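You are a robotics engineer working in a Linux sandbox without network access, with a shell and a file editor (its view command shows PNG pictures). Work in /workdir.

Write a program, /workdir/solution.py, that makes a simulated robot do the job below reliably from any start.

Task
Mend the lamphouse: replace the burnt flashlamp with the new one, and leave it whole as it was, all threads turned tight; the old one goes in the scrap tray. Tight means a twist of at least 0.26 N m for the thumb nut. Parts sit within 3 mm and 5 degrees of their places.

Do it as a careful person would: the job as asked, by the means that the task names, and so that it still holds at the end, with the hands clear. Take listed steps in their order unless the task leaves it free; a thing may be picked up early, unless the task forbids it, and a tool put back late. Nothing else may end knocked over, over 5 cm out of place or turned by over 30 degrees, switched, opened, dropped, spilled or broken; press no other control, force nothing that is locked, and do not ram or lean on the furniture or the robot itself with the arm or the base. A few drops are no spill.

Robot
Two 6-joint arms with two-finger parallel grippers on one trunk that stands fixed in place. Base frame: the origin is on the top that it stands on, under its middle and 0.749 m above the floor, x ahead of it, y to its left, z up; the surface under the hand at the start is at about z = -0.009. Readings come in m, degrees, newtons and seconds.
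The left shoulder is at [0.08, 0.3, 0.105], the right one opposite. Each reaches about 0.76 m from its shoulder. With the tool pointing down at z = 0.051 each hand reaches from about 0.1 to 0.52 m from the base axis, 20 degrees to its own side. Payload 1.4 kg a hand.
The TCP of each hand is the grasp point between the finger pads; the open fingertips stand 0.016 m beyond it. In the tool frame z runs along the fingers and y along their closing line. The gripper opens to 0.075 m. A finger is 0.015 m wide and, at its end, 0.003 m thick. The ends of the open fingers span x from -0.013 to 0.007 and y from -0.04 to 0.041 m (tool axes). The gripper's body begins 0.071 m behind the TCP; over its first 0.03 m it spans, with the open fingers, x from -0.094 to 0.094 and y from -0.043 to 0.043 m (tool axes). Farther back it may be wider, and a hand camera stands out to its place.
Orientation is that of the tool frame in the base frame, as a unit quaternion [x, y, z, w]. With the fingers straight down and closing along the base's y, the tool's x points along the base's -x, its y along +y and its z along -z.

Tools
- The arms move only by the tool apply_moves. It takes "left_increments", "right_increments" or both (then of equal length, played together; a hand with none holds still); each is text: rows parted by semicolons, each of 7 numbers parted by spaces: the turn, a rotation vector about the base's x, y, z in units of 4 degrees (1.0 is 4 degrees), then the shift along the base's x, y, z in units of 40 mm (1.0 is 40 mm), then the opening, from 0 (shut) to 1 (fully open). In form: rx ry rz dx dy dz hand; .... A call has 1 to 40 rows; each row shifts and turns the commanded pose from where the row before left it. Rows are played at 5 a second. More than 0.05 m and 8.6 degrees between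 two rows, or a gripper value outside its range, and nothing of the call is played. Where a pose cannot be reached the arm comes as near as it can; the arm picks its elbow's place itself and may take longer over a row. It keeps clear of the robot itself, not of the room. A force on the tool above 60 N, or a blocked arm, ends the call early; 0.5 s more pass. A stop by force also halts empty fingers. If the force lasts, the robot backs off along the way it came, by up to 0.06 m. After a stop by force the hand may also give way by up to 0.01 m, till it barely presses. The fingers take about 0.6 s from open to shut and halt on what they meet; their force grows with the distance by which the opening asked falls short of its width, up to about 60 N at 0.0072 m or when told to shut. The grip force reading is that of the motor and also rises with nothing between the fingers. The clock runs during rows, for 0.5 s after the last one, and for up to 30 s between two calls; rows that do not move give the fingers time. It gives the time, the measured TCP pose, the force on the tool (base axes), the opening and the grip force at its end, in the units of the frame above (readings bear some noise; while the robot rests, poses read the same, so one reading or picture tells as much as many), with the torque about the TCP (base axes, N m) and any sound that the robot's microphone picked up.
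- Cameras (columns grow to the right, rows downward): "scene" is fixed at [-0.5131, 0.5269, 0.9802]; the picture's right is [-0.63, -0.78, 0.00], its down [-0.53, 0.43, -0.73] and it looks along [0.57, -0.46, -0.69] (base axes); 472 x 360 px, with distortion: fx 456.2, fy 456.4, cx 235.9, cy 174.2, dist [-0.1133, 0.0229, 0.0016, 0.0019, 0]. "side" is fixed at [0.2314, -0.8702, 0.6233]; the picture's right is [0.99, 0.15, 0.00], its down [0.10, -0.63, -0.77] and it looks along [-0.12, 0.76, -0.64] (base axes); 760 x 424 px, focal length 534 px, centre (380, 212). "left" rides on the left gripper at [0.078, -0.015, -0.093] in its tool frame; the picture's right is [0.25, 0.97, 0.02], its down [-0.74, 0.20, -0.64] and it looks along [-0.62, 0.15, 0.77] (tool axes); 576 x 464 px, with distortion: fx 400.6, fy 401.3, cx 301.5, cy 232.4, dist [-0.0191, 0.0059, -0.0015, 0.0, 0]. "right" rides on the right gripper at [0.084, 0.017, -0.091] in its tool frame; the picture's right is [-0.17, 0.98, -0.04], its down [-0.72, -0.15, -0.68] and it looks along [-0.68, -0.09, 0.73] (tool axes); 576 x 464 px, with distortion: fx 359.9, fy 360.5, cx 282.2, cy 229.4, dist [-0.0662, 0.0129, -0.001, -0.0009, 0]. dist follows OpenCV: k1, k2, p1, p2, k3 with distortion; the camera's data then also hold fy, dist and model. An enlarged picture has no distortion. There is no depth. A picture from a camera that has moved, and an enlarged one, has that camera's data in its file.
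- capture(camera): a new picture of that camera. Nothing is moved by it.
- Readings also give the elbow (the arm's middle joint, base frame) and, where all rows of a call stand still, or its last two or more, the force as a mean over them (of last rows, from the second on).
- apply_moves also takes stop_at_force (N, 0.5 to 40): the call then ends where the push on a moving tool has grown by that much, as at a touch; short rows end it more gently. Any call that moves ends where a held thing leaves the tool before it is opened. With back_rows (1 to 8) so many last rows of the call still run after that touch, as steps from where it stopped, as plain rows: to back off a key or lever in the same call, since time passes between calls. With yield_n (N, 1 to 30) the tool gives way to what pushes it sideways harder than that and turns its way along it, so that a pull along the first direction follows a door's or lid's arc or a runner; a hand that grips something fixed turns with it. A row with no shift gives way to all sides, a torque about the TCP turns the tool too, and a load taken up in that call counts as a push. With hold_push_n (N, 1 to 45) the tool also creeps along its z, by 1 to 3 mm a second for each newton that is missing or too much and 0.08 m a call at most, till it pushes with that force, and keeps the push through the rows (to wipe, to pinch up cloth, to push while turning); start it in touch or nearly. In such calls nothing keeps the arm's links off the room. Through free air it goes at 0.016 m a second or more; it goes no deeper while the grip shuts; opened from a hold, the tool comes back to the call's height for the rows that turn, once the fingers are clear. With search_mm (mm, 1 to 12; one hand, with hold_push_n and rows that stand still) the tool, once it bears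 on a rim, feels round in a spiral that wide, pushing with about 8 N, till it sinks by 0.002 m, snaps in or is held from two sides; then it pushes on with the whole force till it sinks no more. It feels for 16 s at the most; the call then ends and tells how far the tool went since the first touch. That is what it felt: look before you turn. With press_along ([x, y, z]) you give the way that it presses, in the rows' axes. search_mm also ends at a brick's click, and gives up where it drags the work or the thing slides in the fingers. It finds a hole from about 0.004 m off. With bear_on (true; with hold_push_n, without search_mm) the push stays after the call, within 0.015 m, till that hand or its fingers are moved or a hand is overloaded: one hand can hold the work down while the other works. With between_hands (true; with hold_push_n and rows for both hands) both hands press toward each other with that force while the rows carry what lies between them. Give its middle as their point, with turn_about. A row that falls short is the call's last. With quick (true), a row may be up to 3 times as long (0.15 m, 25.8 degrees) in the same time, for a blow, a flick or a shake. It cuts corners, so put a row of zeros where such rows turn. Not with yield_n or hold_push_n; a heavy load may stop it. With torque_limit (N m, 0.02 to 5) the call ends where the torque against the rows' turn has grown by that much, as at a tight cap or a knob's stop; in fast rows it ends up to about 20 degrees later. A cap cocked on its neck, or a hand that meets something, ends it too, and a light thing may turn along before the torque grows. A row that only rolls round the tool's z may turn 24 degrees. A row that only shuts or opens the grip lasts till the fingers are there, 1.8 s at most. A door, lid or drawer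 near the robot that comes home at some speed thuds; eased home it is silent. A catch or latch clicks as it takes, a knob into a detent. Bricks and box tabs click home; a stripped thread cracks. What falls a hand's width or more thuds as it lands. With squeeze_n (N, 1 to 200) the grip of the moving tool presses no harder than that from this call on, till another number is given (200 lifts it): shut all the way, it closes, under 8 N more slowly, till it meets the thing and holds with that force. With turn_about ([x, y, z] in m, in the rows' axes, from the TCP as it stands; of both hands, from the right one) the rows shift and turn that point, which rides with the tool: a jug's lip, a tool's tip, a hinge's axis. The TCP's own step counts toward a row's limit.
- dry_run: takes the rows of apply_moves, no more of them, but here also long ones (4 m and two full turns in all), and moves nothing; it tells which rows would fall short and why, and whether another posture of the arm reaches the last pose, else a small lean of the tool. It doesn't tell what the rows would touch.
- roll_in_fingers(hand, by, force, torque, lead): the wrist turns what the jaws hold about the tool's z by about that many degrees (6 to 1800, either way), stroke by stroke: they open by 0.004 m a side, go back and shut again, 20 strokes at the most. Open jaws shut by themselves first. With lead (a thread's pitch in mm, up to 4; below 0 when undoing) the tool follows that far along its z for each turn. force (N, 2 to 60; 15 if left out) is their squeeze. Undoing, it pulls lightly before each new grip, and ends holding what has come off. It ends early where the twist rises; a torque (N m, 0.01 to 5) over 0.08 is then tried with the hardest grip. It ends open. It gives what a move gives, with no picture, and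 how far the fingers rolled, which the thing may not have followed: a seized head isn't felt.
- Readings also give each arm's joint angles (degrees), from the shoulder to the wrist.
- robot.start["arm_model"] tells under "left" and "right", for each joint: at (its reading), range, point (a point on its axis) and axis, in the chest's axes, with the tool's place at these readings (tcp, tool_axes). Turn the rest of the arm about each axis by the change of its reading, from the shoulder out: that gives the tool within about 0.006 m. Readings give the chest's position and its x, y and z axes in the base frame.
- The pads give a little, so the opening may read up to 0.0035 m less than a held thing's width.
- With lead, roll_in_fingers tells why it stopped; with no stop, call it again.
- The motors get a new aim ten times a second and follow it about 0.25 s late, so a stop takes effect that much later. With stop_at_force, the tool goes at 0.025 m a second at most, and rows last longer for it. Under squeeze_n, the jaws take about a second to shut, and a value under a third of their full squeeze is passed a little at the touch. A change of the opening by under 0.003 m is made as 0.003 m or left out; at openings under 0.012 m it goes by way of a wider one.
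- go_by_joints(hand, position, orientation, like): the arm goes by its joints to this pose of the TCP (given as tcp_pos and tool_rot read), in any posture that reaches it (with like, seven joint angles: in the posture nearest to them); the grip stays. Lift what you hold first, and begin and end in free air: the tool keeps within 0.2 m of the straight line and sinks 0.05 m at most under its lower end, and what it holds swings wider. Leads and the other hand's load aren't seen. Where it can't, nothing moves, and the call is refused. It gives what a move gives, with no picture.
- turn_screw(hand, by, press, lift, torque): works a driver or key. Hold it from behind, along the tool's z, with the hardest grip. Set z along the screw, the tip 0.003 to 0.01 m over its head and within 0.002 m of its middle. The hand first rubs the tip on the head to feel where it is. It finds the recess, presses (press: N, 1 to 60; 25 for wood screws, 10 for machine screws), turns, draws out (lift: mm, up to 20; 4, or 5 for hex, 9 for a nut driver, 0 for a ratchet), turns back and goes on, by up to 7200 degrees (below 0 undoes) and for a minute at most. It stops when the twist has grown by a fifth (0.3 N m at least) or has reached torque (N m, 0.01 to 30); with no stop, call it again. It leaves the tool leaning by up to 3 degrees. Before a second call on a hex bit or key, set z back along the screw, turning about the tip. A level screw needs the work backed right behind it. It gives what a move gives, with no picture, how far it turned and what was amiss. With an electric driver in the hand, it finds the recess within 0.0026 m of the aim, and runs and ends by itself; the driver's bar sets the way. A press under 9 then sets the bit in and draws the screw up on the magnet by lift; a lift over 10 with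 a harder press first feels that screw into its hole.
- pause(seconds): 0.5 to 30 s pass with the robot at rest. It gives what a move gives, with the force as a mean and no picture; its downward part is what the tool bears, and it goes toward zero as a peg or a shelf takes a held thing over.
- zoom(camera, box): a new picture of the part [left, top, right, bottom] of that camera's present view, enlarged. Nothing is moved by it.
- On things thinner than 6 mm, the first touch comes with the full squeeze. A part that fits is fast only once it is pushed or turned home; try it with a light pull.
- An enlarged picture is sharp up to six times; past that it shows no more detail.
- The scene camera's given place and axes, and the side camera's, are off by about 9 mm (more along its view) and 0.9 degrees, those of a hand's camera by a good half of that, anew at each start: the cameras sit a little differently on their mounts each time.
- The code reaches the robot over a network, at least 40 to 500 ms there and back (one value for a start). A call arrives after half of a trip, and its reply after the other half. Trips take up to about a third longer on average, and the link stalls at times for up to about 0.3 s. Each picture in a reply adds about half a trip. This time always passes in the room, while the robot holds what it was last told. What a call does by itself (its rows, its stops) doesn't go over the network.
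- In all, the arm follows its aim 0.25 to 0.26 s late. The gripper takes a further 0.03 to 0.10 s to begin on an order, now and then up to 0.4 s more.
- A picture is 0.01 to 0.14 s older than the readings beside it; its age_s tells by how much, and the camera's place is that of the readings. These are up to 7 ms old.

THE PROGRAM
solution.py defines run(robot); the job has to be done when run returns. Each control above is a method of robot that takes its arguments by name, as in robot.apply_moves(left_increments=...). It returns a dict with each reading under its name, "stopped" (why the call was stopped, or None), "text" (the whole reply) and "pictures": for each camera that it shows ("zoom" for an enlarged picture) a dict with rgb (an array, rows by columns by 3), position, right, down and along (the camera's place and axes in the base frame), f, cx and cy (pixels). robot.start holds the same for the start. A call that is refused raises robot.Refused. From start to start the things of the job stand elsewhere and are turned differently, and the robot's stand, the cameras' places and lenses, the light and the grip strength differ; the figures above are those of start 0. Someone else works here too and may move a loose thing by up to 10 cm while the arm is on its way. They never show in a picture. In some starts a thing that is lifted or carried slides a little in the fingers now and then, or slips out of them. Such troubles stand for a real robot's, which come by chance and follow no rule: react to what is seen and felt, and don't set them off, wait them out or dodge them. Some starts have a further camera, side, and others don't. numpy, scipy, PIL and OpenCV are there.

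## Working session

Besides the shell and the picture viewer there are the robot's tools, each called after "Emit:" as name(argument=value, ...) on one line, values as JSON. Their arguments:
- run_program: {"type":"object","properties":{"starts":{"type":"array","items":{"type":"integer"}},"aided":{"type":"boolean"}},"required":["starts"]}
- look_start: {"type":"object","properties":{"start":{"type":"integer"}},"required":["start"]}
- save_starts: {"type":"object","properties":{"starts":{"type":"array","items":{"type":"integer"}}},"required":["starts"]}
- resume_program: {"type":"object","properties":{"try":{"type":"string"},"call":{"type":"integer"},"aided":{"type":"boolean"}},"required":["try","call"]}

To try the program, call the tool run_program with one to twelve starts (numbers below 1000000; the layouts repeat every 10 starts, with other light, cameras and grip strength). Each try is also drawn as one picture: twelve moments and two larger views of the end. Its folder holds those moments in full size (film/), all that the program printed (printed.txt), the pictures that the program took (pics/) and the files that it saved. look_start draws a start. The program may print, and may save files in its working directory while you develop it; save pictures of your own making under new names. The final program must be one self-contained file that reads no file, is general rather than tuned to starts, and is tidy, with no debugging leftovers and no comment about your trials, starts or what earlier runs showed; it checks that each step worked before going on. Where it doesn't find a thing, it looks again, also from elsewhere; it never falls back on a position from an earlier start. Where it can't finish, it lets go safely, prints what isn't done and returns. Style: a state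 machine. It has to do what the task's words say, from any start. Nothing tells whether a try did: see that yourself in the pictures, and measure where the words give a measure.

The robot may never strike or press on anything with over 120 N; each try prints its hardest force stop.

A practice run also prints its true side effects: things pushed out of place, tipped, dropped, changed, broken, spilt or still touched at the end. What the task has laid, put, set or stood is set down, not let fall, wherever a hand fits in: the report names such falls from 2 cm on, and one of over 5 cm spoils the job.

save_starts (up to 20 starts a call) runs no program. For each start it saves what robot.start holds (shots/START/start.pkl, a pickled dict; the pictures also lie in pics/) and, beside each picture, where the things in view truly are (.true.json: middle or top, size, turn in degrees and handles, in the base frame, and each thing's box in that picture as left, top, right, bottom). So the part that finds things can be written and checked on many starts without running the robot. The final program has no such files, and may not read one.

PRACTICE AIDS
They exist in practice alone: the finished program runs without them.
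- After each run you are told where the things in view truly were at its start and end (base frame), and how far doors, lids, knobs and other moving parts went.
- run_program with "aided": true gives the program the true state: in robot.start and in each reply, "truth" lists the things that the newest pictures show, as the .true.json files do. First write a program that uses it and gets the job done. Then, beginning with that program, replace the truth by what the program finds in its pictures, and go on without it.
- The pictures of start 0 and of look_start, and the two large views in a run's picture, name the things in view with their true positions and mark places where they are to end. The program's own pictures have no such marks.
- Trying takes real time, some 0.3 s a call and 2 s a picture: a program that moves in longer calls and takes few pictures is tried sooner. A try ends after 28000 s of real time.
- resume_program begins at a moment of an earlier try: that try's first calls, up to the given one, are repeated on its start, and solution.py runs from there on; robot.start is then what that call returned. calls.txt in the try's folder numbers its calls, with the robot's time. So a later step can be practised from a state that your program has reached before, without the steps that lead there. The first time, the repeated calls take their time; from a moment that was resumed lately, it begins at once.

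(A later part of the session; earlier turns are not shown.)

```bash
cd /workdir && cat src/10_geometry.py src/20_solids.py src/25_shapes.py
```

```text
import cv2
import numpy as np
from scipy import ndimage
from scipy.sparse.csgraph import dijkstra
from scipy.spatial import ConvexHull
from scipy.spatial.distance import cdist
from scipy.spatial.transform import Rotation

MM = 0.001
DEG = np.pi / 180
TURN = 2 * np.pi
EX, EY, EZ = np.eye(3)


class Trouble(Exception):
    """A step did not work out."""


# ----------------------------------------------------------------------------- rigid motions
# Poses are 4 x 4 matrices. These functions also take stacks of their arguments.

def rot(v):
    v = np.asarray(v, float)
    return Rotation.from_rotvec(v.reshape(-1, 3)).as_matrix().reshape(v.shape + (3,))


def rotvec(R):
    w = np.stack([R[..., 2, 1] - R[..., 1, 2], R[..., 0, 2] - R[..., 2, 0], R[..., 1, 0] - R[..., 0, 1]], -1)
    return unit(w) * np.arctan2(norm(w), R[..., 0, 0] + R[..., 1, 1] + R[..., 2, 2] - 1)[..., None]


def pose(p=(0, 0, 0), R=np.eye(3)):
    T = np.zeros(np.broadcast_shapes(np.shape(p)[:-1], R.shape[:-2]) + (4, 4))
    T[..., :3, :3], T[..., :3, 3], T[..., 3, 3] = R, p, 1
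    return T


def inv(T):
    R = T[..., :3, :3].swapaxes(-1, -2)
    return pose(-(R @ T[..., :3, 3:])[..., 0], R)


def nudge(d):
    """The pose that shifts by d[:3] and turns by d[3:]."""
    return pose(d[..., :3], rot(d[..., 3:]))


def offset(A, B):
    """The d for which A @ nudge(d) is B."""
    D = inv(A) @ B
    return np.concatenate([D[..., :3, 3], rotvec(D)], -1)


def apply(T, points):
    return np.asarray(points) @ T[..., :3, :3].swapaxes(-1, -2) + (T[..., None, :3, 3] if T.ndim > 2 else T[:3, 3])


def spin(axis, angle):
    return pose(R=rot(np.multiply.outer(angle, axis)))


def flat(p, yaw):
    return pose(p) @ spin(EZ, yaw)


def downward(p, yaw):
    """A tool pose that points down, with its camera toward yaw."""
    return flat(p, yaw) @ spin(EX, np.pi)


def raised(T, height):
    return pose(np.multiply.outer(height, EZ)) @ T


def spun_like(T, axis, model):
    """T, turned about its own axis so that it lies as much like the model as it can."""
    first = np.roll(axis, 1)
    second, D = np.cross(axis, first), (inv(T) @ model)[:3, :3]
    return T @ spin(axis, np.arctan2(second @ D @ first - first @ D @ second, first @ D @ first + second @ D @ second))


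def between(A, B, shift, turn=7 * DEG):
    """Poses along the straight way from A to B, without A."""
    d = offset(A, B)
    count = int(max(norm(d[:3]) / shift, norm(d[3:]) / turn)) + 1
    return A @ nudge(np.outer(np.arange(1, count + 1) / count, d))


def bearing(v):
    return np.arctan2(v[..., 1], v[..., 0])


def wrap(angle, period=TURN):
    return (angle + period / 2) % period - period / 2


def norm(v):
    return np.linalg.norm(v, axis=-1)


def unit(v):
    return v / (norm(v)[..., None] + 1e-30)


def ramp(x, low, high):
    return np.clip((x - low) / (high - low), 0, 1)


def combinations(*choices):
    """One column for each list of choices, with a row for every way to combine them."""
    return [grid.ravel() for grid in np.meshgrid(*choices, indexing="ij")]


def spread(shift, turn):
    """Six standard deviations from millimetres and degrees, each one number or three."""
    return np.concatenate([np.ones(3) * shift * MM, np.ones(3) * turn * DEG])


# ----------------------------------------------------------------------------- shapes of things

ROOM, DARK, ORANGE, GOLD, BLUE, RED, PLAIN, HAND = range(8)


class Solid:
    """Convex pieces and points along their edges. Measures are given in millimetres."""

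    def __init__(self):
        self.pieces = []
        self.rods = []
        self.corners = np.zeros((0, 3))
        self.edges = np.zeros((0, 16))

    def hull(self, corners, stuff):
        corners = np.array(corners, float) * MM
        planes = np.unique(ConvexHull(corners).equations.round(7), axis=0)
        self.pieces.append((planes, stuff))
        self.corners = np.vstack([self.corners, corners])
        return self

    def edge(self, points, tangent, face_a, face_b, stuff, weight, pitch):
        """Rows of point, tangent, the two faces' normals, stuff, weight, pitch and edge number."""
        rows = np.zeros((len(points), 16))
        rows[:, 0:3], rows[:, 3:6], rows[:, 6:9], rows[:, 9:12] = points * MM, tangent, face_a, face_b
        rows[:, 12:] = stuff, weight, pitch * MM, len(self.edges)
        if weight:
            self.edges = np.vstack([self.edges, rows])

    def line(self, a, b, face_a, face_b, stuff, weight=1.0):
        a, b = np.array(a, float), np.array(b, float)
        length = norm(b - a)
        at = np.arange(0.6, length - 0.5, 0.7)[:, None]
        self.edge(a + at * unit(b - a), unit(b - a), face_a, face_b, stuff, weight, 0.7)

    def box(self, x, y, z, stuff, weight=1.0, foot=0.0):
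        """A box between the given limits; foot weighs its four lowest edges."""
        span = np.sort(np.array([x, y, z], float))
        for along in range(3):
            i, j = [k for k in range(3) if k != along]
            for si in (0, 1):
                for sj in (0, 1):
                    ends = np.zeros((2, 3))
                    ends[:, along], ends[:, i], ends[:, j] = span[along], span[i, si], span[j, sj]
                    self.line(*ends, np.eye(3)[i] * (2 * si - 1), np.eye(3)[j] * (2 * sj - 1), stuff,
                              weight * (foot if j == 2 and not sj else 1))
        return self.hull([(a, b, c) for a in x for b in y for c in z], stuff)

    def taper(self, low, high, stuff, weight=1.0, end=0.0):
        """The piece between two four-cornered sections; end weighs the edges of the first one."""
        low, high = np.array(low, float), np.array(high, float)
        middle = (low + high).mean(0) / 2
        sides = unit(np.cross(np.roll(high, -1, 0) - low, high - np.roll(low, -1, 0)))
        sides *= np.sign(((low - middle) * sides).sum(1))[:, None]
        cap = unit(np.cross(low[2] - low[0], low[3] - low[1]))
        cap *= np.sign((low[0] - middle) @ cap)
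        for k in range(4):
            self.line(low[k], high[k], sides[k - 1], sides[k], stuff, weight)
            self.line(low[k - 1], low[k], sides[k - 1], cap, stuff, weight * end)
        return self.hull(np.vstack([low, high]), stuff)

    @staticmethod
    def spokes(axis, count):
        angle = np.arange(count)[:, None] * 2 * np.pi / count
        first = np.roll(axis, 1)
        return np.cos(angle) * first + np.sin(angle) * np.cross(axis, first)

    def ring(self, centre, axis, radius, stuff, weight=1.0, hole=False):
        out = self.spokes(axis, int(2 * np.pi * radius / 0.5))
        self.edge(np.add(centre, radius * out), np.cross(axis, out), axis, axis if hole else out,
                  stuff, weight, 0.5)
        return self

    def rod(self, a, b, radius, stuff, weight=1.0, rims=(1.0, 1.0)):
        a, b = np.array(a, float), np.array(b, float)
        axis = unit(b - a)
        self.ring(a, -axis, radius, stuff, weight * rims[0])
        self.ring(b, axis, radius, stuff, weight * rims[1])
        self.rods.append((a * MM, b * MM, radius * MM, stuff, weight))
        out = radius * self.spokes(axis, 16)
        return self.hull(np.vstack([a + out, b + out]), stuff)

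    def edges_from(self, eye):
        """All edge rows, with the outlines that the rods have for an eye at this place."""
        found = [self.edges]
        for a, b, radius, stuff, weight in self.rods:
            axis = unit(b - a)
            across = (eye - a) - axis * ((eye - a) @ axis)
            cos = radius / max(norm(across), 1e-9)
            if cos >= 1 or not weight:
                continue
            at = np.arange(0.6 * MM, norm(b - a) - 0.5 * MM, 0.5 * MM)[:, None]
            for side in (-1, 1):
                out = cos * unit(across) + side * np.sqrt(1 - cos ** 2) * np.cross(axis, unit(across))
                lean = 0.05 * unit(across - radius * out)
                rows = np.zeros((len(at), 16))
                rows[:, 0:3], rows[:, 3:6] = a + at * axis + radius * out, axis
                rows[:, 6:9], rows[:, 9:12] = out + lean, out - lean
                rows[:, 12:] = stuff, weight, 0.5 * MM, len(self.edges) + len(found)
                found.append(rows)
        return np.vstack(found)

    def bounds(self):
        return self.corners.min(0), self.corners.max(0)

    def frame(self, step=0.015):
        """Points around the lower and the upper rim of the bounding box."""
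        low, high = self.bounds()
        x, y = [np.linspace(low[k], high[k], int((high[k] - low[k]) / step) + 2) for k in (0, 1)]
        z = low[2], high[2]
        return np.hstack([combinations(x, y[[0, -1]], z), combinations(x[[0, -1]], y[1:-1], z)]).T

    def hit(self, eye, rays):
        """How far each ray from the eye goes till it meets this solid, and the stuff it meets."""
        nearest, met = np.full(len(rays), np.inf), np.full(len(rays), ROOM)
        walls = (np.array(self.bounds())[:, None] - eye) / (rays + 1e-12)
        near = np.flatnonzero(walls.min(0).max(1, initial=0) < walls.max(0).min(1))
        for planes, stuff in self.pieces if len(near) else ():
            slope = rays[near] @ planes[:, :3].T + 1e-12
            reach = -(planes[:, :3] @ eye + planes[:, 3]) / slope
            enter = np.where(slope < 0, reach, 0).max(1, initial=0)
            first = (enter < np.where(slope > 0, reach, np.inf).min(1)) & (enter < nearest[near])
            nearest[near[first]], met[near[first]] = enter[first], stuff
        return nearest, met

    def distance(self, points):
        """At least how far points are from this solid; below zero inside it."""
        low, high = self.bounds()
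        distance = norm(np.maximum(np.maximum(low - points, points - high), 0))
        near = distance < 0.05
        if near.any():
            close = points[near].T
            least = np.min([(planes[:, :3] @ close + planes[:, 3:]).max(0) for planes, _ in self.pieces], 0)
            distance[near] = np.where(distance[near] > 0, np.maximum(least, distance[near]), least)
        return distance


# Measures of the lamphouse at scale 1, in metres. A part's frame lies under its middle, with x along
# its length; a lamp's frame lies on its axis.
STUD_X = 0.085
STUD_TOP = 0.0813
LAMP_Z = 0.048
HOOD_Z = 0.034
PLATE_Z = 0.062
NUT_Z = 0.070
CRADLE_Z = 0.020
PITCH = 0.001
THREAD = 0.0055


def pockets(solid, x, y, z, stuff):
    """Adds the two pockets that take a lamp's caps."""
    for end in (-1, 1):
        solid.box((end * x[0], end * x[2]), (-y[1], y[1]), z[:2], stuff, 0.5, foot=1)
        solid.box((end * x[1], end * x[2]), (-y[1], y[1]), z[1:], stuff, 0.5)
        for side in (-1, 1):
            solid.box((end * x[0], end * x[1]), (side * y[0], side * y[1]), z[1:], stuff, 0.5)
    return solid


def body_shape():
    body = Solid().box((-115, 115), (-44.9, 44.9), (0.5, 11.4), DARK, foot=0.3)
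    body.box((-100, 100), (-26, 26), (11.4, 34), PLAIN)
    for end in (-1, 1):
        body.rod((end * 85, 0, 34), (end * 85, 0, 80.3), 3, PLAIN, 0.6, rims=(0, 0))
        body.ring((end * 85, 0, 81.3), EZ, 2, PLAIN, hole=True)
        body.rod((end * 70, 26, 20.2), (end * 70, 41.4, 20.2), 4.25, GOLD, rims=(0, 1))
        body.line((-40, end * 6.1, 34), (40, end * 6.1, 34), EZ, EZ, PLAIN, 0.5)
        body.line((end * 40, -26, 34), (end * 40, 26, 34), EZ, EZ, PLAIN, 0.5)
    return pockets(body, (45.2, 60.8, 63.9), (6.55, 9.3), (34, 42.3, 49), GOLD)


def cradle_shape():
    cradle = Solid().box((-70, 70), (-23.9, 23.9), (0.5, 4.8), BLUE, foot=0.3)
    return pockets(cradle, (46.1, 62.1, 66), (7.05, 10.9), (4.8, 14, 20), BLUE)


def lamp_shape():
    lamp = Solid().rod((-42, 0, 0), (42, 0, 0), 5, PLAIN, 0.6, rims=(0, 0))
    for end in (-1, 1):
        lamp.rod((end * 43, 0, 0), (end * 59.2, 0, 0), 6, PLAIN)
    return lamp


def hood_shape():
    return Solid().box((-71, 71), (-16.85, 16.85), (0, 27.8), GOLD, foot=0.3)


def plate_shape():
    plate = Solid().box((-100, 100), (-21.9, 21.9), (0.3, 8), ORANGE, foot=0.7)
    for y in (-13.5, -4.5, 4.5, 13.5):
        plate.box((-45, 45), (y - 1.35, y + 1.35), (8, 18), ORANGE, 0.4)
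    for x in (-85, 85):
        plate.ring((x, 0, 8), EZ, 3.9, PLAIN, hole=True)
    return plate


def nut_shape():
    nut = Solid().rod((0, 0, 5.9), (0, 0, 16), 13.7, DARK).rod((0, 0, 0), (0, 0, 5.9), 7, DARK, 0.3, rims=(1, 0))
    return nut.ring((0, 0, 16.3), EZ, 3.1, DARK, hole=True)


def tray_shape():
    tray = Solid().box((-88, 88), (-48, 48), (0, 4), RED)
    for side in (-1, 1):
        tray.box((side * 80, side * 90), (-49, 49), (0, 28), RED).box((-90, 90), (side * 42, side * 49), (0, 28), RED)
    return tray


# The leaflet is an A3 sheet on a stand. LEAFLET_INK tells how dark its print is, in squares of 15 mm.
LEAFLET_LEAN = 28 * DEG
LEAFLET_INK = """
    ..11212..1222121221.........
    .222322112221222221.........
    .2...1231.....3....214...12.
    .1...122...1..2...1122...11.
    ............................
    .........1.....131....542...
    .142....1221...2454...24651.
    .465431134321.23323..23333..
    ...2563...2331..23331.23423.
    .........................2..
    11....1...........111....1..
    23...481.........122312222..
    11...11..52.................
    ..1......57752....111111111.
    ..2.....24667753.1767777767.
    .14433.167655663.1776666677.
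    .34333...147754441766777677.
    ..13432.....2575..233333333.
    .....1...........1..........
    ............................
"""


def on_leaflet(across, up):
    return np.stack(np.broadcast_arrays(across, up * np.sin(LEAFLET_LEAN) - 96.5, up * np.cos(LEAFLET_LEAN) + 1), -1)


def leaflet_shape():
    face = np.array([0, -np.cos(LEAFLET_LEAN), np.sin(LEAFLET_LEAN)])
    leaflet = Solid().hull([corner for x in (-210, 210)
                            for corner in (on_leaflet(x, 0), on_leaflet(x, 297), (x, 96.5, 0))], PLAIN)
    for left, right, low, high in ((-210, 210, 0, 297), (-201, 201, 7, 267), (-101.5, 52, 7, 138), (58, 195.5, 38, 92)):
        corners = on_leaflet(np.array([left, right, right, left]), np.array([low, low, high, high]))
        for k in range(4):
            leaflet.line(corners[k - 1], corners[k], face, face, PLAIN, 0.3)
    return leaflet


def stand_shape():
    """The robot's own mast and the feet of its arms, in the base frame."""
    stand = Solid().rod((0, 0, -10), (0, 0, 50), 55, HAND, 0).rod((0, 0, 50), (0, 0, 110), 45, HAND, 0)
    stand.hull([(x + back, y, z) for x in (-24, 24) for y in (-24, 24) for back, z in ((0, 90), (-170, 600))], HAND)
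    for y in (-300, 300):
        stand.box((22, 98), (y - 102, y + 102), (-10, 26), HAND, 0).rod((60, y, 26), (60, y, 140), 50, HAND, 0)
    return stand


def finger_shape(gap):
    """Both fingers and the rail above them, in the tool's frame."""
    sections = [(16, 7.4, -2.5, -0.83, 1.65, 0), (14, 7.7, -5.8, -0.83, 2.08, 0),
                (-11, 8.5, -27.3, -0.2, 6.32, 0.44), (-51.2, 9.6, -64.3, 2.92, 22.94, 1.43)]
    fingers, half = Solid(), gap / 2 / MM
    for side in (-1, 1):
        end, tip, waist, root = [[(front, side * (half + inner), z), (front - bevel, side * (half + outer), z),
                                  (back, side * (half + outer), z), (back, side * (half + inner), z)]
                                 for z, front, back, inner, outer, bevel in sections]
        fingers.taper(end, tip, HAND, end=1).taper(tip, waist, HAND).taper(waist, root, HAND, 0.5)
        fingers.box((-105, 10.6), (side * half, side * (half + 24)), (-61, -51), HAND, 0)
    return fingers.box((-95, 9), (-45, 45), (-80, -55), HAND, 0)


def hand_balls(gap, camera_y):
    """Rows of centre and radius of balls that cover a hand, in the tool's frame."""
    half = gap / 2 / MM
    finger = [(3, 1, 17, 3.2), (-7, 1, 15, 3.2), (3, 1, 6, 5), (-10, 1, 6, 5), (3, 3, -8, 6), (-10, 3, -8, 6),
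              (-22, 3, -8, 6), (0, 7, -28, 10), (-20, 7, -28, 10), (-38, 7, -28, 10),
              (-2, 12, -56, 17), (-32, 12, -56, 17), (-62, 12, -56, 17), (-93, 12, -58, 17)]
    balls = [(x, side * (half + y), z, radius) for side in (-1, 1) for x, y, z, radius in finger]
    balls += [(x, y, -80, 28) for x in (-75, -42, -10) for y in (-22, 22)]
    balls += [(-44, 0, -120, 40), (-44, 0, -160, 40), (35, camera_y / MM / 2, -115, 20), (88, camera_y / MM, -102, 24)]
    return np.array(balls) * MM
```

```bash
cd /workdir && cat src/30_vision.py src/40_belief.py
```

```text
# ----------------------------------------------------------------------------- pictures

def ramp(x, low, high):
    return np.clip((x - low) / (high - low), 0, 1)


def looks_like(rgb, stuff):
    """From 0 to 1, how well colours suit a stuff."""
    r, g, b = np.moveaxis(rgb + 2.0, -1, 0)
    if stuff == ORANGE:
        return ramp(b / r, 0.55, 0.35) * ramp(g / r, 0.75, 0.6)
    if stuff == GOLD:
        return ramp(b / r, 0.65, 0.45) * ramp(g / r, 0.5, 0.62)
    if stuff == BLUE:
        return ramp(r / b, 0.8, 0.6)
    if stuff == RED:
        return ramp(g / r, 0.68, 0.52) * ramp(b / r, 0.75, 0.6)
    if stuff in (DARK, HAND):
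        most, least = np.maximum(np.maximum(r, g), b), np.minimum(np.minimum(r, g), b)
        return ramp(most, 170, 120) * ramp((least + 8) / (most + 8), 0.42, 0.62)
    return np.ones_like(r)


class Picture:
    """A picture with its lens, and the place that the robot gives for its camera."""

    def __init__(self, data):
        self.rgb = cv2.GaussianBlur(np.asarray(data["rgb"], np.float32), (0, 0), 0.7)
        self.size = np.array(self.rgb.shape[1::-1])
        self.focal = np.array([data["f"], data.get("fy", data["f"])], float)
        self.centre = np.array([data["cx"], data["cy"]], float) - 0.5
        self.dist = np.array(data.get("dist", np.zeros(5)), float)
        axes = np.array([data["right"], data["down"], data["along"]], float).T
        self.given = pose(data["position"], Rotation.from_matrix(axes).as_matrix())

    def project(self, points):
        """Pixels of points in the camera's frame."""
        points = np.asarray(points, float)
        x, y = np.moveaxis(np.clip(points[..., :2] / np.maximum(points[..., 2:], 1e-4), -1.6, 1.6), -1, 0)
        k1, k2, p1, p2, k3 = self.dist
        rr = x * x + y * y
        grow = 1 + rr * (k1 + rr * (k2 + rr * k3))
        bent = np.stack([x * grow + 2 * p1 * x * y + p2 * (rr + 2 * x * x),
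                         y * grow + p1 * (rr + 2 * y * y) + 2 * p2 * x * y], -1)
        return bent * self.focal + self.centre

    def rays(self, pixels):
        """Unit rays in the camera's frame."""
        plain = (np.reshape(pixels, (-1, 1, 2)) - self.centre) / self.focal
        straight = cv2.undistortPoints(plain, np.eye(3), self.dist)[:, 0]
        return unit(np.column_stack([straight, np.ones(len(straight))]))

    def shows(self, pixels, margin=3):
        return ((pixels > margin) & (pixels < self.size - 1 - margin)).all(-1)

    def colours(self, pixels):
        return cv2.remap(self.rgb, pixels.astype(np.float32), None, cv2.INTER_LINEAR,
                         borderMode=cv2.BORDER_REPLICATE)


def first_hit(placed, rays):
    """Depth and stuff along rays, among pairs of a solid and its map into the camera's frame."""
    nearest, met = np.full(len(rays), np.inf), np.full(len(rays), ROOM)
    for solid, T in placed:
        back = np.linalg.inv(T)
        depth, stuff = solid.hit(back[:3, 3], rays @ back[:3, :3].T)
        met = np.where(depth < nearest, stuff, met)
        nearest = np.minimum(depth, nearest)
    return nearest, met


class Outline:
    """The edge points of one solid that should show in a picture, and the picture's edges near them."""

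    STEP = 5.0
    CHOICES = 5

    def __init__(self, picture, solid, T, placed, reach=None):
        eye = np.linalg.inv(T)[:3, 3]
        rows = solid.edges_from(eye)
        to_eye = unit(eye - rows[:, :3])
        facing = np.stack([(to_eye * rows[:, 6:9]).sum(1), (to_eye * rows[:, 9:12]).sum(1)], 1)
        points = apply(T, rows[:, :3])
        pixels = picture.project(points)
        run = picture.project(points + rows[:, 3:6] @ T[:3, :3].T * rows[:, 14:15]) - pixels
        keep = (facing.max(1) > 0) & (points[:, 2] > 0.02) & picture.shows(pixels)
        way = np.cumsum(np.linalg.norm(run, axis=1) * keep) // self.STEP
        keep &= np.diff(way, prepend=0) > 0
        rows, points, pixels, run, facing = rows[keep], points[keep], pixels[keep], run[keep], facing[keep]
        self.count = len(rows)
        if not self.count:
            return
        normal = unit(run[:, ::-1] * (1, -1))
        outward = picture.project(points + (rows[:, 6:9] + rows[:, 9:12]) @ T[:3, :3].T * 1e-4) - pixels
        normal *= np.where((normal * outward).sum(1) < 0, -1, 1)[:, None]
        depth, behind = first_hit(placed, picture.rays(pixels + normal))
        distance = np.linalg.norm(points, axis=1)
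        stuff = rows[:, 12].astype(int)
        keep = depth > distance * (1 - 2.5 / picture.focal[0]) - 0.5 * MM
        keep &= ~(np.isin(stuff, (DARK, HAND)) & (behind == HAND))
        self.count = int(keep.sum())
        if not self.count:
            return
        self.picture, self.local, self.points = picture, rows[keep, :3], points[keep]
        self.pixels, self.normal, self.stuff, self.edge = pixels[keep], normal[keep], stuff[keep], rows[keep, 15]
        self.behind = np.where(facing[keep].min(1) > 0, self.stuff, behind[keep])
        _, edge, members = np.unique(self.edge, return_inverse=True, return_counts=True)
        self.weight = rows[keep, 13] * np.where(self.behind == self.stuff, 0.4, 1.0) / (1 + members[edge] / 15)
        self.blur = np.hypot(0.7, 0.15 * MM * picture.focal[0] / np.median(distance))
        if reach:
            self.search(reach)

    def search(self, reach):
        """The strongest fitting changes of colour along each point's normal."""
        reach = int(np.ceil(reach))
        steps = np.arange(-reach - 3, reach + 4)[None, :, None]
        line = self.pixels[:, None] + steps * self.normal[:, None]
        tangent = self.normal[:, None, ::-1] * (1, -1)
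        rgb = np.mean([self.picture.colours(line + k * tangent) for k in (-2, -1, 0, 1, 2)], 0)
        slope = np.linalg.norm(rgb[:, 3:-1] - rgb[:, 1:-3], axis=2)
        inner, outer = rgb[:, :-4], rgb[:, 4:]
        strength = slope / (slope + 4 + 0.04 * (inner + outer).mean(2))
        for stuff in np.unique(self.stuff):
            own = self.stuff == stuff
            strength[own] *= 0.05 + 0.95 * looks_like(inner[own], stuff)
        for stuff in (ORANGE, BLUE, DARK):
            beyond = self.behind == stuff
            strength[beyond] *= 0.3 + 0.7 * looks_like(outer[beyond], stuff)
        for stuff in (ORANGE, BLUE, GOLD, RED):
            ends = (self.stuff == stuff) & (self.behind != stuff)
            strength[ends] *= 1 - 0.7 * looks_like(outer[ends], stuff)
        dark = np.isin(self.stuff, (DARK, HAND)) & (self.behind == ROOM)
        strength[dark] *= np.where(outer[dark].sum(2) > inner[dark].sum(2), 1, 0.15)
        before, here, after = slope[:, :-2], slope[:, 1:-1], slope[:, 2:]
        strength = strength[:, 1:-1] * ((here > before) & (here >= after)) * ramp(here, 2, 6)
        place = np.arange(-reach, reach + 1) + 0.5 * (after - before) / np.maximum(2 * here - before - after, 1e-6)
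        best = np.argsort(-strength, 1)[:, :self.CHOICES]
        self.strength = np.take_along_axis(strength, best, 1)
        self.place = np.clip(np.take_along_axis(place, best, 1), -reach - 1, reach + 1)

    def shifts(self, T):
        """How far the points move along their normals when the solid takes this pose."""
        return ((self.picture.project(apply(T, self.local)) - self.pixels) * self.normal).sum(1)

    def slopes(self, changes):
        """How the points move along their normals with each change (3 x 4 x n) of the solid's map."""
        lens = np.stack([((self.picture.project(self.points + 1e-5 * axis) - self.pixels) * self.normal).sum(1)
                         for axis in np.eye(3)], 1) / 1e-5
        local = np.column_stack([self.local, np.ones(self.count)])
        return (lens[:, :, None] * local[:, None]).reshape(-1, 12) @ changes.reshape(12, -1)

    def support(self, shift, width=1.0):
        """For each point, how strong an edge lies where it is expected."""
        return (self.strength * np.exp(-0.5 * ((self.place - shift[:, None]) / width) ** 2)).max(1)


def align(slopes, place, strength, weight, prior_mean, starts, widths):
    """Finds the step that puts most points on edges; its prior is the unit normal law.

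    Returns the step, and each point's edge with the trust that it earns."""
    steps = np.array(starts, float)
    eye = np.eye(slopes.shape[1])
    for width in widths:
        miss = place - (steps @ slopes.T)[:, :, None]
        pull = strength * np.exp(-0.5 * np.minimum((miss / width) ** 2, 60))
        total = pull.sum(2) + 1e-12
        target = (pull * place).sum(2) / total
        trust = weight * total / (total + 0.08)
        weighted = slopes.T * (trust / width ** 2)[:, None]
        steps = np.linalg.solve(weighted @ slopes + eye, weighted @ target[:, :, None] + prior_mean[:, None])[:, :, 0]
    best = np.argmax((weight * np.log(pull.max(2) + 0.08)).sum(1) - 0.5 * ((steps - prior_mean) ** 2).sum(1))
    return steps[best], target[best], trust[best]


# ----------------------------------------------------------------------------- what the robot believes

class Belief:
    """One Kalman filter over the errors of arms and cameras, the parts' scale and the things' poses."""

    def __init__(self):
        self.x, self.P = np.zeros(0), np.zeros((0, 0))
        self.random = np.random.default_rng(0)
        self.scale_slot = self.add([0.06])
        self.table_slot = self.add([0.008])

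    def add(self, sigma):
        slot = slice(len(self.x), len(self.x) + len(sigma))
        self.x, self.P = np.pad(self.x, (0, len(sigma))), np.pad(self.P, (0, len(sigma)))
        self.loosen(slot, sigma)
        return slot

    def loosen(self, slot, sigma, keep=1.0):
        """Keeps that share of what is known of a slot, and adds doubt."""
        self.x[slot] *= keep
        self.P[slot] *= keep
        self.P[:, slot] *= keep
        self.P[slot, slot] += np.diag(np.square(sigma))

    def scale(self, x=None):
        return 1 + (self.x if x is None else x)[self.scale_slot][0]

    def pose(self, x=None):
        """The frame of the table's top."""
        return pose(EZ * ((self.x if x is None else x)[self.table_slot][0] - 0.007))

    def match(self, picture, camera, things, screens):
        """Fits the things' edges to a picture. Nothing is believed until the Match is accepted."""
        def seen(x, which):
            back = inv(camera.pose(x))
            return np.array([back @ thing.placed(x) for thing in which])

        def outlines(x):
            placed = list(zip([thing.solid for thing in things + screens], seen(x, things + screens)))
            return [Outline(picture, solid, T, placed) for solid, T in placed[:len(things)]]

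        root = np.linalg.cholesky(self.P + 1e-14 * np.eye(len(self.x)))
        z, reach, changes = np.zeros(len(self.x)), None, None
        for _ in range(7):
            x = self.x + root @ z
            lines = outlines(x)
            shown = [k for k, line in enumerate(lines) if line.count]
            if sum(line.count for line in lines) < 12:
                return Match(self, things, lines)
            if changes is None or reach > 8:
                changes = (np.stack([seen(x + 1e-3 * way, things) for way in root.T], -1)
                           - seen(x, things)[..., None])[:, :3] / 1e-3
            slopes = np.vstack([lines[k].slopes(changes[k]) for k in shown])
            blur = np.mean([lines[k].blur for k in shown])
            if reach is None:
                reach = np.clip(2.5 * np.percentile(np.linalg.norm(slopes, axis=1), 75), 6 * blur, 80)
            for k in shown:
                lines[k].search(max(reach, 3 * blur))
            place, strength, weight = [np.concatenate([getattr(lines[k], name) for k in shown])
                                       for name in ("place", "strength", "weight")]
            ways = np.linalg.eigh(slopes.T @ slopes)[1][:, -6 * len(shown):]
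            slopes = slopes @ ways
            starts = self.random.normal(size=(int(2 * reach) if reach > 4 * blur else 0, ways.shape[1]))
            starts *= np.minimum(1.2, 0.4 * reach / np.sqrt(np.square(starts @ slopes.T).mean(1)))[:, None]
            step, _, trust = align(slopes, place, strength, weight, -z @ ways,
                                   np.vstack([np.zeros(ways.shape[1]), starts]),
                                   np.geomspace(max(reach / 4, blur), max(reach / 25, blur), 14))
            z = z + ways @ step
            if reach < 3 * blur:
                break
            reach /= 2.2
        x = self.x + root @ z
        known = ways @ ((slopes.T * (0.5 * trust / blur ** 2)) @ slopes) @ ways.T
        return Match(self, things, outlines(x), x, root @ np.linalg.solve(np.eye(len(z)) + known, root.T),
                     np.linalg.norm(z))


class Match:
    """A fit to one picture: the belief it leads to, and the share of expected edges that were found."""

    def __init__(self, belief, things, lines, x=None, P=None, surprise=0.0):
        self.belief, self.lines, self.x, self.P, self.surprise = belief, lines, x, P, surprise
        self.expected, self.found = dict.fromkeys(things, 0.0), dict.fromkeys(things, 0.0)
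        for thing, line in zip(things, lines):
            if line.count and x is not None:
                line.search(3 * line.blur)
                self.expected[thing] = line.weight.sum()
                self.found[thing] = line.weight @ ramp(line.support(np.zeros(line.count), line.blur), 0.1, 0.3)

    def share(self, *things):
        things = things or self.found
        return sum(self.found[thing] for thing in things) / (sum(self.expected[thing] for thing in things) + 1e-9)

    def accept(self, least=0.55):
        good = self.share() >= least and self.surprise < 7
        if good:
            self.belief.x, self.belief.P = self.x, (self.P + self.P.T) / 2
        return good


class Thing:
    """A solid whose pose is known against a parent: the table, another thing or a hand."""

    def __init__(self, belief, name, solid, scaled=True):
        self.belief, self.name, self.solid, self.scaled = belief, name, solid, scaled
        self.parent, self.base = None, np.eye(4)
        self.slot = belief.add(spread(1, 1))

    def put(self, parent, base, sigma):
        """Against another thing, base is given at scale 1."""
        self.parent, self.base = parent, base
        self.belief.loosen(self.slot, sigma, keep=0)

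    def pose(self, x=None):
        x = self.belief.x if x is None else x
        base = self.base.copy()
        if isinstance(self.parent, Thing) and self.parent.scaled:
            base[:3, 3] *= self.belief.scale(x)
        return self.parent.pose(x) @ base @ nudge(x[self.slot])

    def placed(self, x=None):
        """The map from the solid's own measures into the room."""
        scale = self.belief.scale(x) if self.scaled else 1.0
        return self.pose(x) * (scale, scale, scale, 1)

    def doubt(self, shift, turn):
        self.belief.loosen(self.slot, spread(shift, turn))


class Camera:
    """A camera on an arm or in the room, whose given place is a little off."""

    def __init__(self, robot, belief, name, arm=None):
        self.robot, self.belief, self.name, self.arm = robot, belief, name, arm
        self.lens = self.capture()
        self.mount = inv(arm.read_pose(arm.q)) @ self.lens.given if arm else self.lens.given
        self.slot = belief.add(spread((4, 4, 6), 0.3) if arm else spread((7, 7, 12), 0.7))

    def pose(self, x=None):
        x = self.belief.x if x is None else x
        return (self.arm.pose(x) @ inv(Arm.TO_FINGERS) if self.arm else np.eye(4)) @ self.mount @ nudge(x[self.slot])

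    def capture(self):
        return Picture(self.robot.capture(camera=self.name)["pictures"][self.name])

    def look(self, points=None, most=6.0):
        """A new picture, enlarged around these points of the room if there are any."""
        if points is None:
            picture = self.capture()
        else:
            size = self.lens.size
            pixels = np.clip(self.lens.project(apply(inv(self.pose()), points)), 0, size)
            half = size / 2 * np.clip(((np.ptp(pixels, axis=0) + 24) / size).max(), 1 / most, 0.9)
            middle = np.clip((pixels.min(0) + pixels.max(0)) / 2, half, size - half)
            box = [int(v) for v in (*(middle - half), *(middle + half))]
            picture = Picture(self.robot.zoom(camera=self.name, box=box)["pictures"]["zoom"])
        if self.arm:
            self.arm.note(picture.given @ inv(self.mount))
        return picture
```

```bash
cd /workdir && cat src/50_arm.py dev/build.py dev/hooks.py dev/exp.py dev/off.py
```

```text
# ----------------------------------------------------------------------------- the arms

OPEN = 0.075


class Trouble(Exception):
    """A step did not work out."""


def downward(p, yaw, lean=0.0):
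    """A tool pose that points down, its camera toward yaw; lean tips the hand toward the camera."""
    return pose(p, rot(EZ * yaw) @ rot(EY * lean) @ rot(EX * np.pi))


def between(A, B, shift=0.02, turn=7 * DEG):
    """Poses along the straight way from A to B, without A."""
    d = offset(A, B)
    count = int(max(1, np.ceil(np.linalg.norm(d[:3]) / shift), np.ceil(np.linalg.norm(d[3:]) / turn)))
    return [A @ nudge(d * (k + 1) / count) for k in range(count)]


class Arm:
    """One arm. A read pose is what its motors tell; pose() is where the fingers are believed to be."""

    TO_FINGERS = pose((0, 0.0005, -0.0034))
    SLACK = np.array([0.18, 0, 0, 0.05, 0.08, 0.05]) * DEG
    PLAY = np.array([0.12, 0.06, 0.06, 0.12, 0.12, 0.12]) * DEG

    def __init__(self, robot, belief, side):
        self.robot, self.belief, self.side, self.name = robot, belief, side, side + " hand"
        model = robot.start["arm_model"][side]
        self.joints = [k for k, axis in enumerate(model["axis"]) if np.any(axis)]
        chest = np.array(robot.start["chest position"]).round(3)
        self.axes = unit(np.array(model["axis"])[self.joints])
        self.points = np.array(model["point"])[self.joints] + chest
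        self.rest = np.array(model["at"])[self.joints] * DEG
        self.limits = np.array(model["range"])[self.joints] * DEG
        self.tool = pose(model["tcp"] + chest, Rotation.from_matrix(np.array(model["tool_axes"]).T).as_matrix())
        self.base = self.points[0] * (1, 1, 0)
        self.zero_slot = belief.add(np.array([1.5, 1, 1, 2, 2, 2]) * DEG)
        self.gain_slot = belief.add([0.005, 0.015, 0.015, 0.015, 0.008, 0.003])
        self.slack_slot = belief.add(np.array([0.06, 0.03, 0.03, 0.07, 0.07, 0.07]) * DEG)
        self.base_slot = belief.add(spread((1, 1, 3), 0.15))
        self.tool_slot = belief.add(spread(1, 0.15))
        self.play_slot = belief.add(self.PLAY)
        self.wobble_slot = belief.add(spread(0.25, 0.06))
        self.q, self.heading, self.held = self.rest.copy(), np.zeros(6), None
        self.take(robot.start)
        self.command, self.asked, self.adrift = self.read_pose(self.q), self.gap, False
        self.camera = Camera(robot, belief, side, self)

    def links(self, q):
        """How each link has moved from its place in the arm's model."""
        T, moved = np.eye(4), []
        for axis, point, angle in zip(self.axes, self.points, q - self.rest):
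            R = rot(axis * angle)
            T = T @ pose(point - R @ point, R)
            moved.append(T)
        return np.array(moved)

    def read_pose(self, q):
        return self.links(q)[-1] @ self.tool

    def pose(self, x=None, q=None):
        x, q = self.belief.x if x is None else x, self.q if q is None else q
        true = (q + x[self.zero_slot] + x[self.gain_slot] * (q - self.rest) + x[self.play_slot]
                - (self.SLACK + x[self.slack_slot]) * self.heading)
        return (pose(self.base) @ nudge(x[self.base_slot]) @ pose(-self.base) @ self.read_pose(true)
                @ self.TO_FINGERS @ nudge(x[self.tool_slot] + x[self.wobble_slot]))

    placed = pose

    def solve(self, target, q=None, read=False):
        """The joint readings that bring the fingers to a pose, or None."""
        if q is None:
            way = target[:3, 3] - self.base
            bearing, sense = np.arctan2(way[1], way[0]), self.axes[0, 2]
            q = np.array([sense * bearing, 0.2, 1.7, 1.2, np.pi / 2, -sense * wrap(yaw_of(target) - bearing - np.pi)])
        for _ in range(20):
            links = self.links(q)
            T = links[-1] @ self.tool if read else self.pose(q=q)
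            miss = np.concatenate([target[:3, 3] - T[:3, 3], rotvec(target[:3, :3] @ T[:3, :3].T)])
            if np.abs(miss).max() < 2e-5:
                return q
            axes = np.einsum("kij,kj->ki", links[:, :3, :3], self.axes)
            points = np.einsum("kij,kj->ki", links[:, :3, :3], self.points) + links[:, :3, 3]
            step = np.linalg.lstsq(np.hstack([np.cross(axes, T[:3, 3] - points), axes]).T, miss, rcond=1e-4)[0]
            q = q + step / max(1, np.abs(step).max() / 0.5)
        return None

    def leeway(self, q):
        """The angle that is left to the nearest joint limit."""
        return -np.inf if q is None else min((q - self.limits[:, 0]).min(), (self.limits[:, 1] - q).min())

    def note(self, read):
        self.passes(self.solve(read, self.q, read=True))

    def passes(self, q):
        self.heading = np.clip(self.heading + (q - self.q) / (0.2 * DEG), -1, 1)
        self.q = q

    def take(self, reply, lead_in=None):
        """Takes in the readings of a reply; lead_in is the way that the joints last went."""
        def reading(name):
            return reply[f"{self.side}_{name}"]

        rough = np.array(reading("joint angles"))[self.joints] * DEG
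        q = self.solve(pose(reading("tcp_pos"), Rotation.from_quat(reading("tool_rot")).as_matrix()), rough, read=True)
        q = rough if q is None else q
        keep = 0.9 * np.exp(-np.abs(q - self.q).max() / (25 * DEG))
        self.belief.loosen(self.play_slot, self.PLAY * np.sqrt(1 - keep ** 2), keep)
        self.belief.loosen(self.wobble_slot, spread(0.25, 0.06) * np.sqrt(1 - keep ** 2), keep)
        self.belief.loosen(self.zero_slot, np.full(6, 0.005 * DEG))
        if lead_in is not None:
            self.q = q - lead_in
        self.passes(q)
        self.gap, self.grip_force = reading("finger_gap"), reading("grasp_force")
        self.force = np.array(reply.get(f"{self.side}_mean force", reading("force")))
        self.torque = np.array(reading("ft_torque"))
        self.solid = finger_shape(self.gap)

    def rows(self, steps):
        """The text for steps of (read pose, opening), from the commanded pose on."""
        rows, last = [], self.command
        for T, gap in steps:
            turn, shift = rotvec(T[:3, :3] @ last[:3, :3].T) / (4 * DEG), (T[:3, 3] - last[:3, 3]) / 0.04
            rows.append(" ".join(f"{v:.5f}" for v in (*turn, *shift, np.clip(gap / OPEN, 0, 1))))
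            last = T
        return {f"{self.side}_increments": "; ".join(rows)}

    def play(self, steps, **options):
        """Plays steps of (read pose, opening). Tells why the robot stopped, or None."""
        for first in range(0, len(steps), 40):
            some = steps[first:first + 40]
            reply = self.robot.apply_moves(**self.rows(some), **options)
            self.take(reply)
            self.command, self.asked = some[-1]
            if reply["stopped"] or any("out of reach" in key for key in reply):
                self.command, self.adrift = self.read_pose(self.q), True
                return reply["stopped"] or "out of reach"
        return None

    def refuses(self, path):
        """Whether the robot would fall short anywhere along a path of joint angles."""
        some = path[::-1][::len(path) // 40 + 1][::-1]
        reply = self.robot.dry_run(**self.rows([(self.read_pose(q), self.asked) for q in some]))
        return any("fall short" in key for key in reply)

    def reaim(self):
        """In free air: makes the commanded pose known again after a stopped call."""
        angles = np.zeros(7)
        angles[self.joints] = self.q / DEG
        here = self.read_pose(self.q)
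        try:
            self.take(self.robot.go_by_joints(hand=self.side, position=here[:3, 3].tolist(), like=angles.tolist(),
                                              orientation=Rotation.from_matrix(here[:3, :3]).as_quat().tolist()))
            self.adrift = False
        except self.robot.Refused:
            pass
        self.command = here

    def trace(self, poses, q=None):
        """Joint angles along poses of the fingers, or None where the arm can't follow."""
        path, q = [], self.q if q is None else q
        for T in poses:
            q = self.solve(T, q)
            if self.leeway(q) < 0.8 * DEG:
                return None
            path.append(q)
        return path

    def follow(self, path, rest=1, **options):
        return self.play([(self.read_pose(q), self.asked) for q in list(path) + rest * [path[-1]]], **options)

    def move(self, target, pace=0.015, **options):
        """Goes straight to a pose, by pace metres a row."""
        path = self.trace(between(self.pose(), target, pace))
        if path is None:
            raise Trouble(f"the {self.name} can't reach")
        return self.follow(path, **options)

    def settle(self, target, within=0.5 * MM, tries=5):
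        """In free air: creeps on against the joints' friction till the fingers are at the target."""
        for _ in range(tries):
            miss = offset(self.pose(), target)
            q = self.solve(target, self.q)
            if q is None or max(np.linalg.norm(miss[:3]), 0.06 * np.linalg.norm(miss[3:])) < within:
                return
            aim = self.solve(self.command, self.q, read=True) + 0.8 * (q - self.q)
            aim = np.clip(q + np.clip(aim - q, -1.5 * DEG, 1.5 * DEG), *(self.limits + (0.6 * DEG, -0.6 * DEG)).T)
            self.follow([aim])

    def grip(self, gap, **options):
        self.play([(self.command, gap)] * 2, **options)


import sys,glob,zlib,base64,re
s=''.join(open(f).read() for f in sorted(glob.glob('/workdir/src/*.py')))
for f in sys.argv[1:]:
    if f.endswith('.pkl'): s+='\nBLOB=%r\nNCALL[0]=%s\n'%(base64.b64encode(zlib.compress(open(f,'rb').read())),re.search(r'state(\d+)',f).group(1))
    else: s+='\n'+open(f).read()
open('/workdir/solution.py','w').write(s.rstrip()+'\n'); compile(s,'solution.py','exec')
# ---- dev hooks
import pickle as _pk, time as _tm, os as _os, zlib as _zl, base64 as _b64
np.set_printoptions(precision=2,suppress=True,linewidth=200)
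LOG=[]; DBG=open('dbg.txt','w'); NCALL=[0]; T0=_tm.time()
def dbg(*a):
    print(f'[{NCALL[0]}]',*a,file=DBG,flush=True)
class Rec:
    def __init__(s,robot):
        s.r=robot; s.start=robot.start; s.Refused=robot.Refused; s.last=dict(robot.start); LOG.append(('start',{},dict(robot.start)))
    def __getattr__(s,name):
        if name.startswith('__'): raise AttributeError(name)
        def f(**kw):
            try: r=getattr(s.r,name)(**kw)
            except s.Refused as e:
                NCALL[0]+=1; dbg('REFUSED',name,e); LOG.append((name,kw,{'refused':str(e)})); raise
            NCALL[0]+=1; LOG.append((name,kw,r)); s.last.update(r)
            odd={k:v for k,v in r.items() if not k.startswith(('left_','right_','chest','truth','text','pictures','time_s','taken')) and v and 'joints allow' not in k}
            if odd: dbg(name,str(odd)[:230])
            return r
        return f
def dump(): _pk.dump(LOG,open('log.pkl','wb')); dbg('real s',int(_tm.time()-T0))
def truth(robot,name): return [t for t in robot.last.get('truth',[]) if t['name']==name]
_match=Belief.match
def _m(self,picture,camera,things,screens):
    m=_match(self,picture,camera,things,screens)
    im=np.clip(picture.rgb,0,255).astype(np.uint8).copy()
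    for o in m.lines:
        if not o.count or m.x is None: continue
        for p,v in zip(o.pixels,o.support(np.zeros(o.count),o.blur)):
            cv2.circle(im,tuple(int(round(x*8)) for x in p),6,(0,255,0) if v>0.2 else (255,0,255),-1,cv2.LINE_AA,3)
    tag=' '.join(f'{t.name}={m.share(t):.2f}/{m.expected[t]:.0f}' for t in things)
    d=np.zeros(6) if m.x is None else offset(inv(things[0].pose())@camera.pose()@pose((0,0,.13)),inv(things[0].pose(m.x))@camera.pose(m.x)@pose((0,0,.13)))/spread(1,1)
    dbg(f'  fit {camera.name} {m.share():.2f} z={m.surprise:.1f} d={np.linalg.norm(d[:3]):.1f}mm/{np.linalg.norm(d[3:]):.1f} |',tag)
    cv2.putText(im,f'{NCALL[0]} {tag}',(3,12),0,0.4,(255,255,0),1)
    k=0
    while _os.path.exists(f'o{NCALL[0]:04d}_{k}.jpg'): k+=1
    cv2.imwrite(f'o{NCALL[0]:04d}_{k}.jpg',im[:,:,::-1])
    return m
Belief.match=_m
def show(a,tag): dbg(tag,a.robot.last['time_s'],'lag',offset(a.read_pose(a.q),a.command)/spread(1,1),'F',a.force,'M',a.torque,'gap %.1f'%(a.gap*1000),a.grip_force,'q',(a.q/DEG).round(0))
class _P(_pk.Pickler):
    def persistent_id(s,o):
        if isinstance(o,Rec): return 'robot'
        if isinstance(o,type) and globals().get(o.__name__) is o and o.__module__==Belief.__module__: return o.__name__
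def save_state(obj): _P(open(f'state{NCALL[0]}.pkl','wb')).dump(obj); dbg('SAVED')
def load_state(robot,blob):
    import io
    class U(_pk.Unpickler):
        def persistent_load(s,k): return robot if k=='robot' else globals()[k]
    return U(io.BytesIO(_zl.decompress(_b64.b64decode(blob)))).load()
def run(robot):
    robot=Rec(robot)
    try: exp(robot)
    finally: dump()
import sys,glob,pickle,time
sys.path.insert(0,'/workdir/dev')
for f in sorted(glob.glob('/workdir/src/[1-9]*.py')): exec(compile(open(f).read(),f,'exec'))
from viz import *
np.set_printoptions(precision=2,suppress=True,linewidth=200)
def simple_fit(pic,solids,Ts,sig,reaches=(25,10,4,3),occl=(),nst=24):
    """solids rigidly together at pose Ts (camera frame)"""
    T=Ts.copy(); z=np.zeros(6); rng=np.random.default_rng(0)
    for reach in reaches:
        placed=[(s,T) for s in solids]+list(occl)
        outs=[Outline(pic,s,T,placed,reach) for s in solids]; outs=[o for o in outs if o.count]
        J=np.vstack([np.stack([o.shifts(Ts@nudge((z+np.eye(6)[i]*1e-3)*sig))/1e-3 for i in range(6)],1) for o in outs])
        cat=lambda n: np.concatenate([getattr(o,n) for o in outs])
        st=np.zeros((1,6))
        if reach>5:
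            d=rng.normal(size=(nst,6)); d*=np.minimum(1,reach/2.5/np.sqrt(((d@J.T)**2).mean(1)))[:,None]; st=np.vstack([st,d])
        step,tg,tr=align(J,cat('place'),cat('strength'),cat('weight'),-z,st,np.geomspace(max(reach/4,1),0.8,14))
        z=z+step; T=Ts@nudge(z*sig)
    placed=[(s,T) for s in solids]+list(occl)
    return T,[Outline(pic,s,T,placed,3) for s in solids]
```

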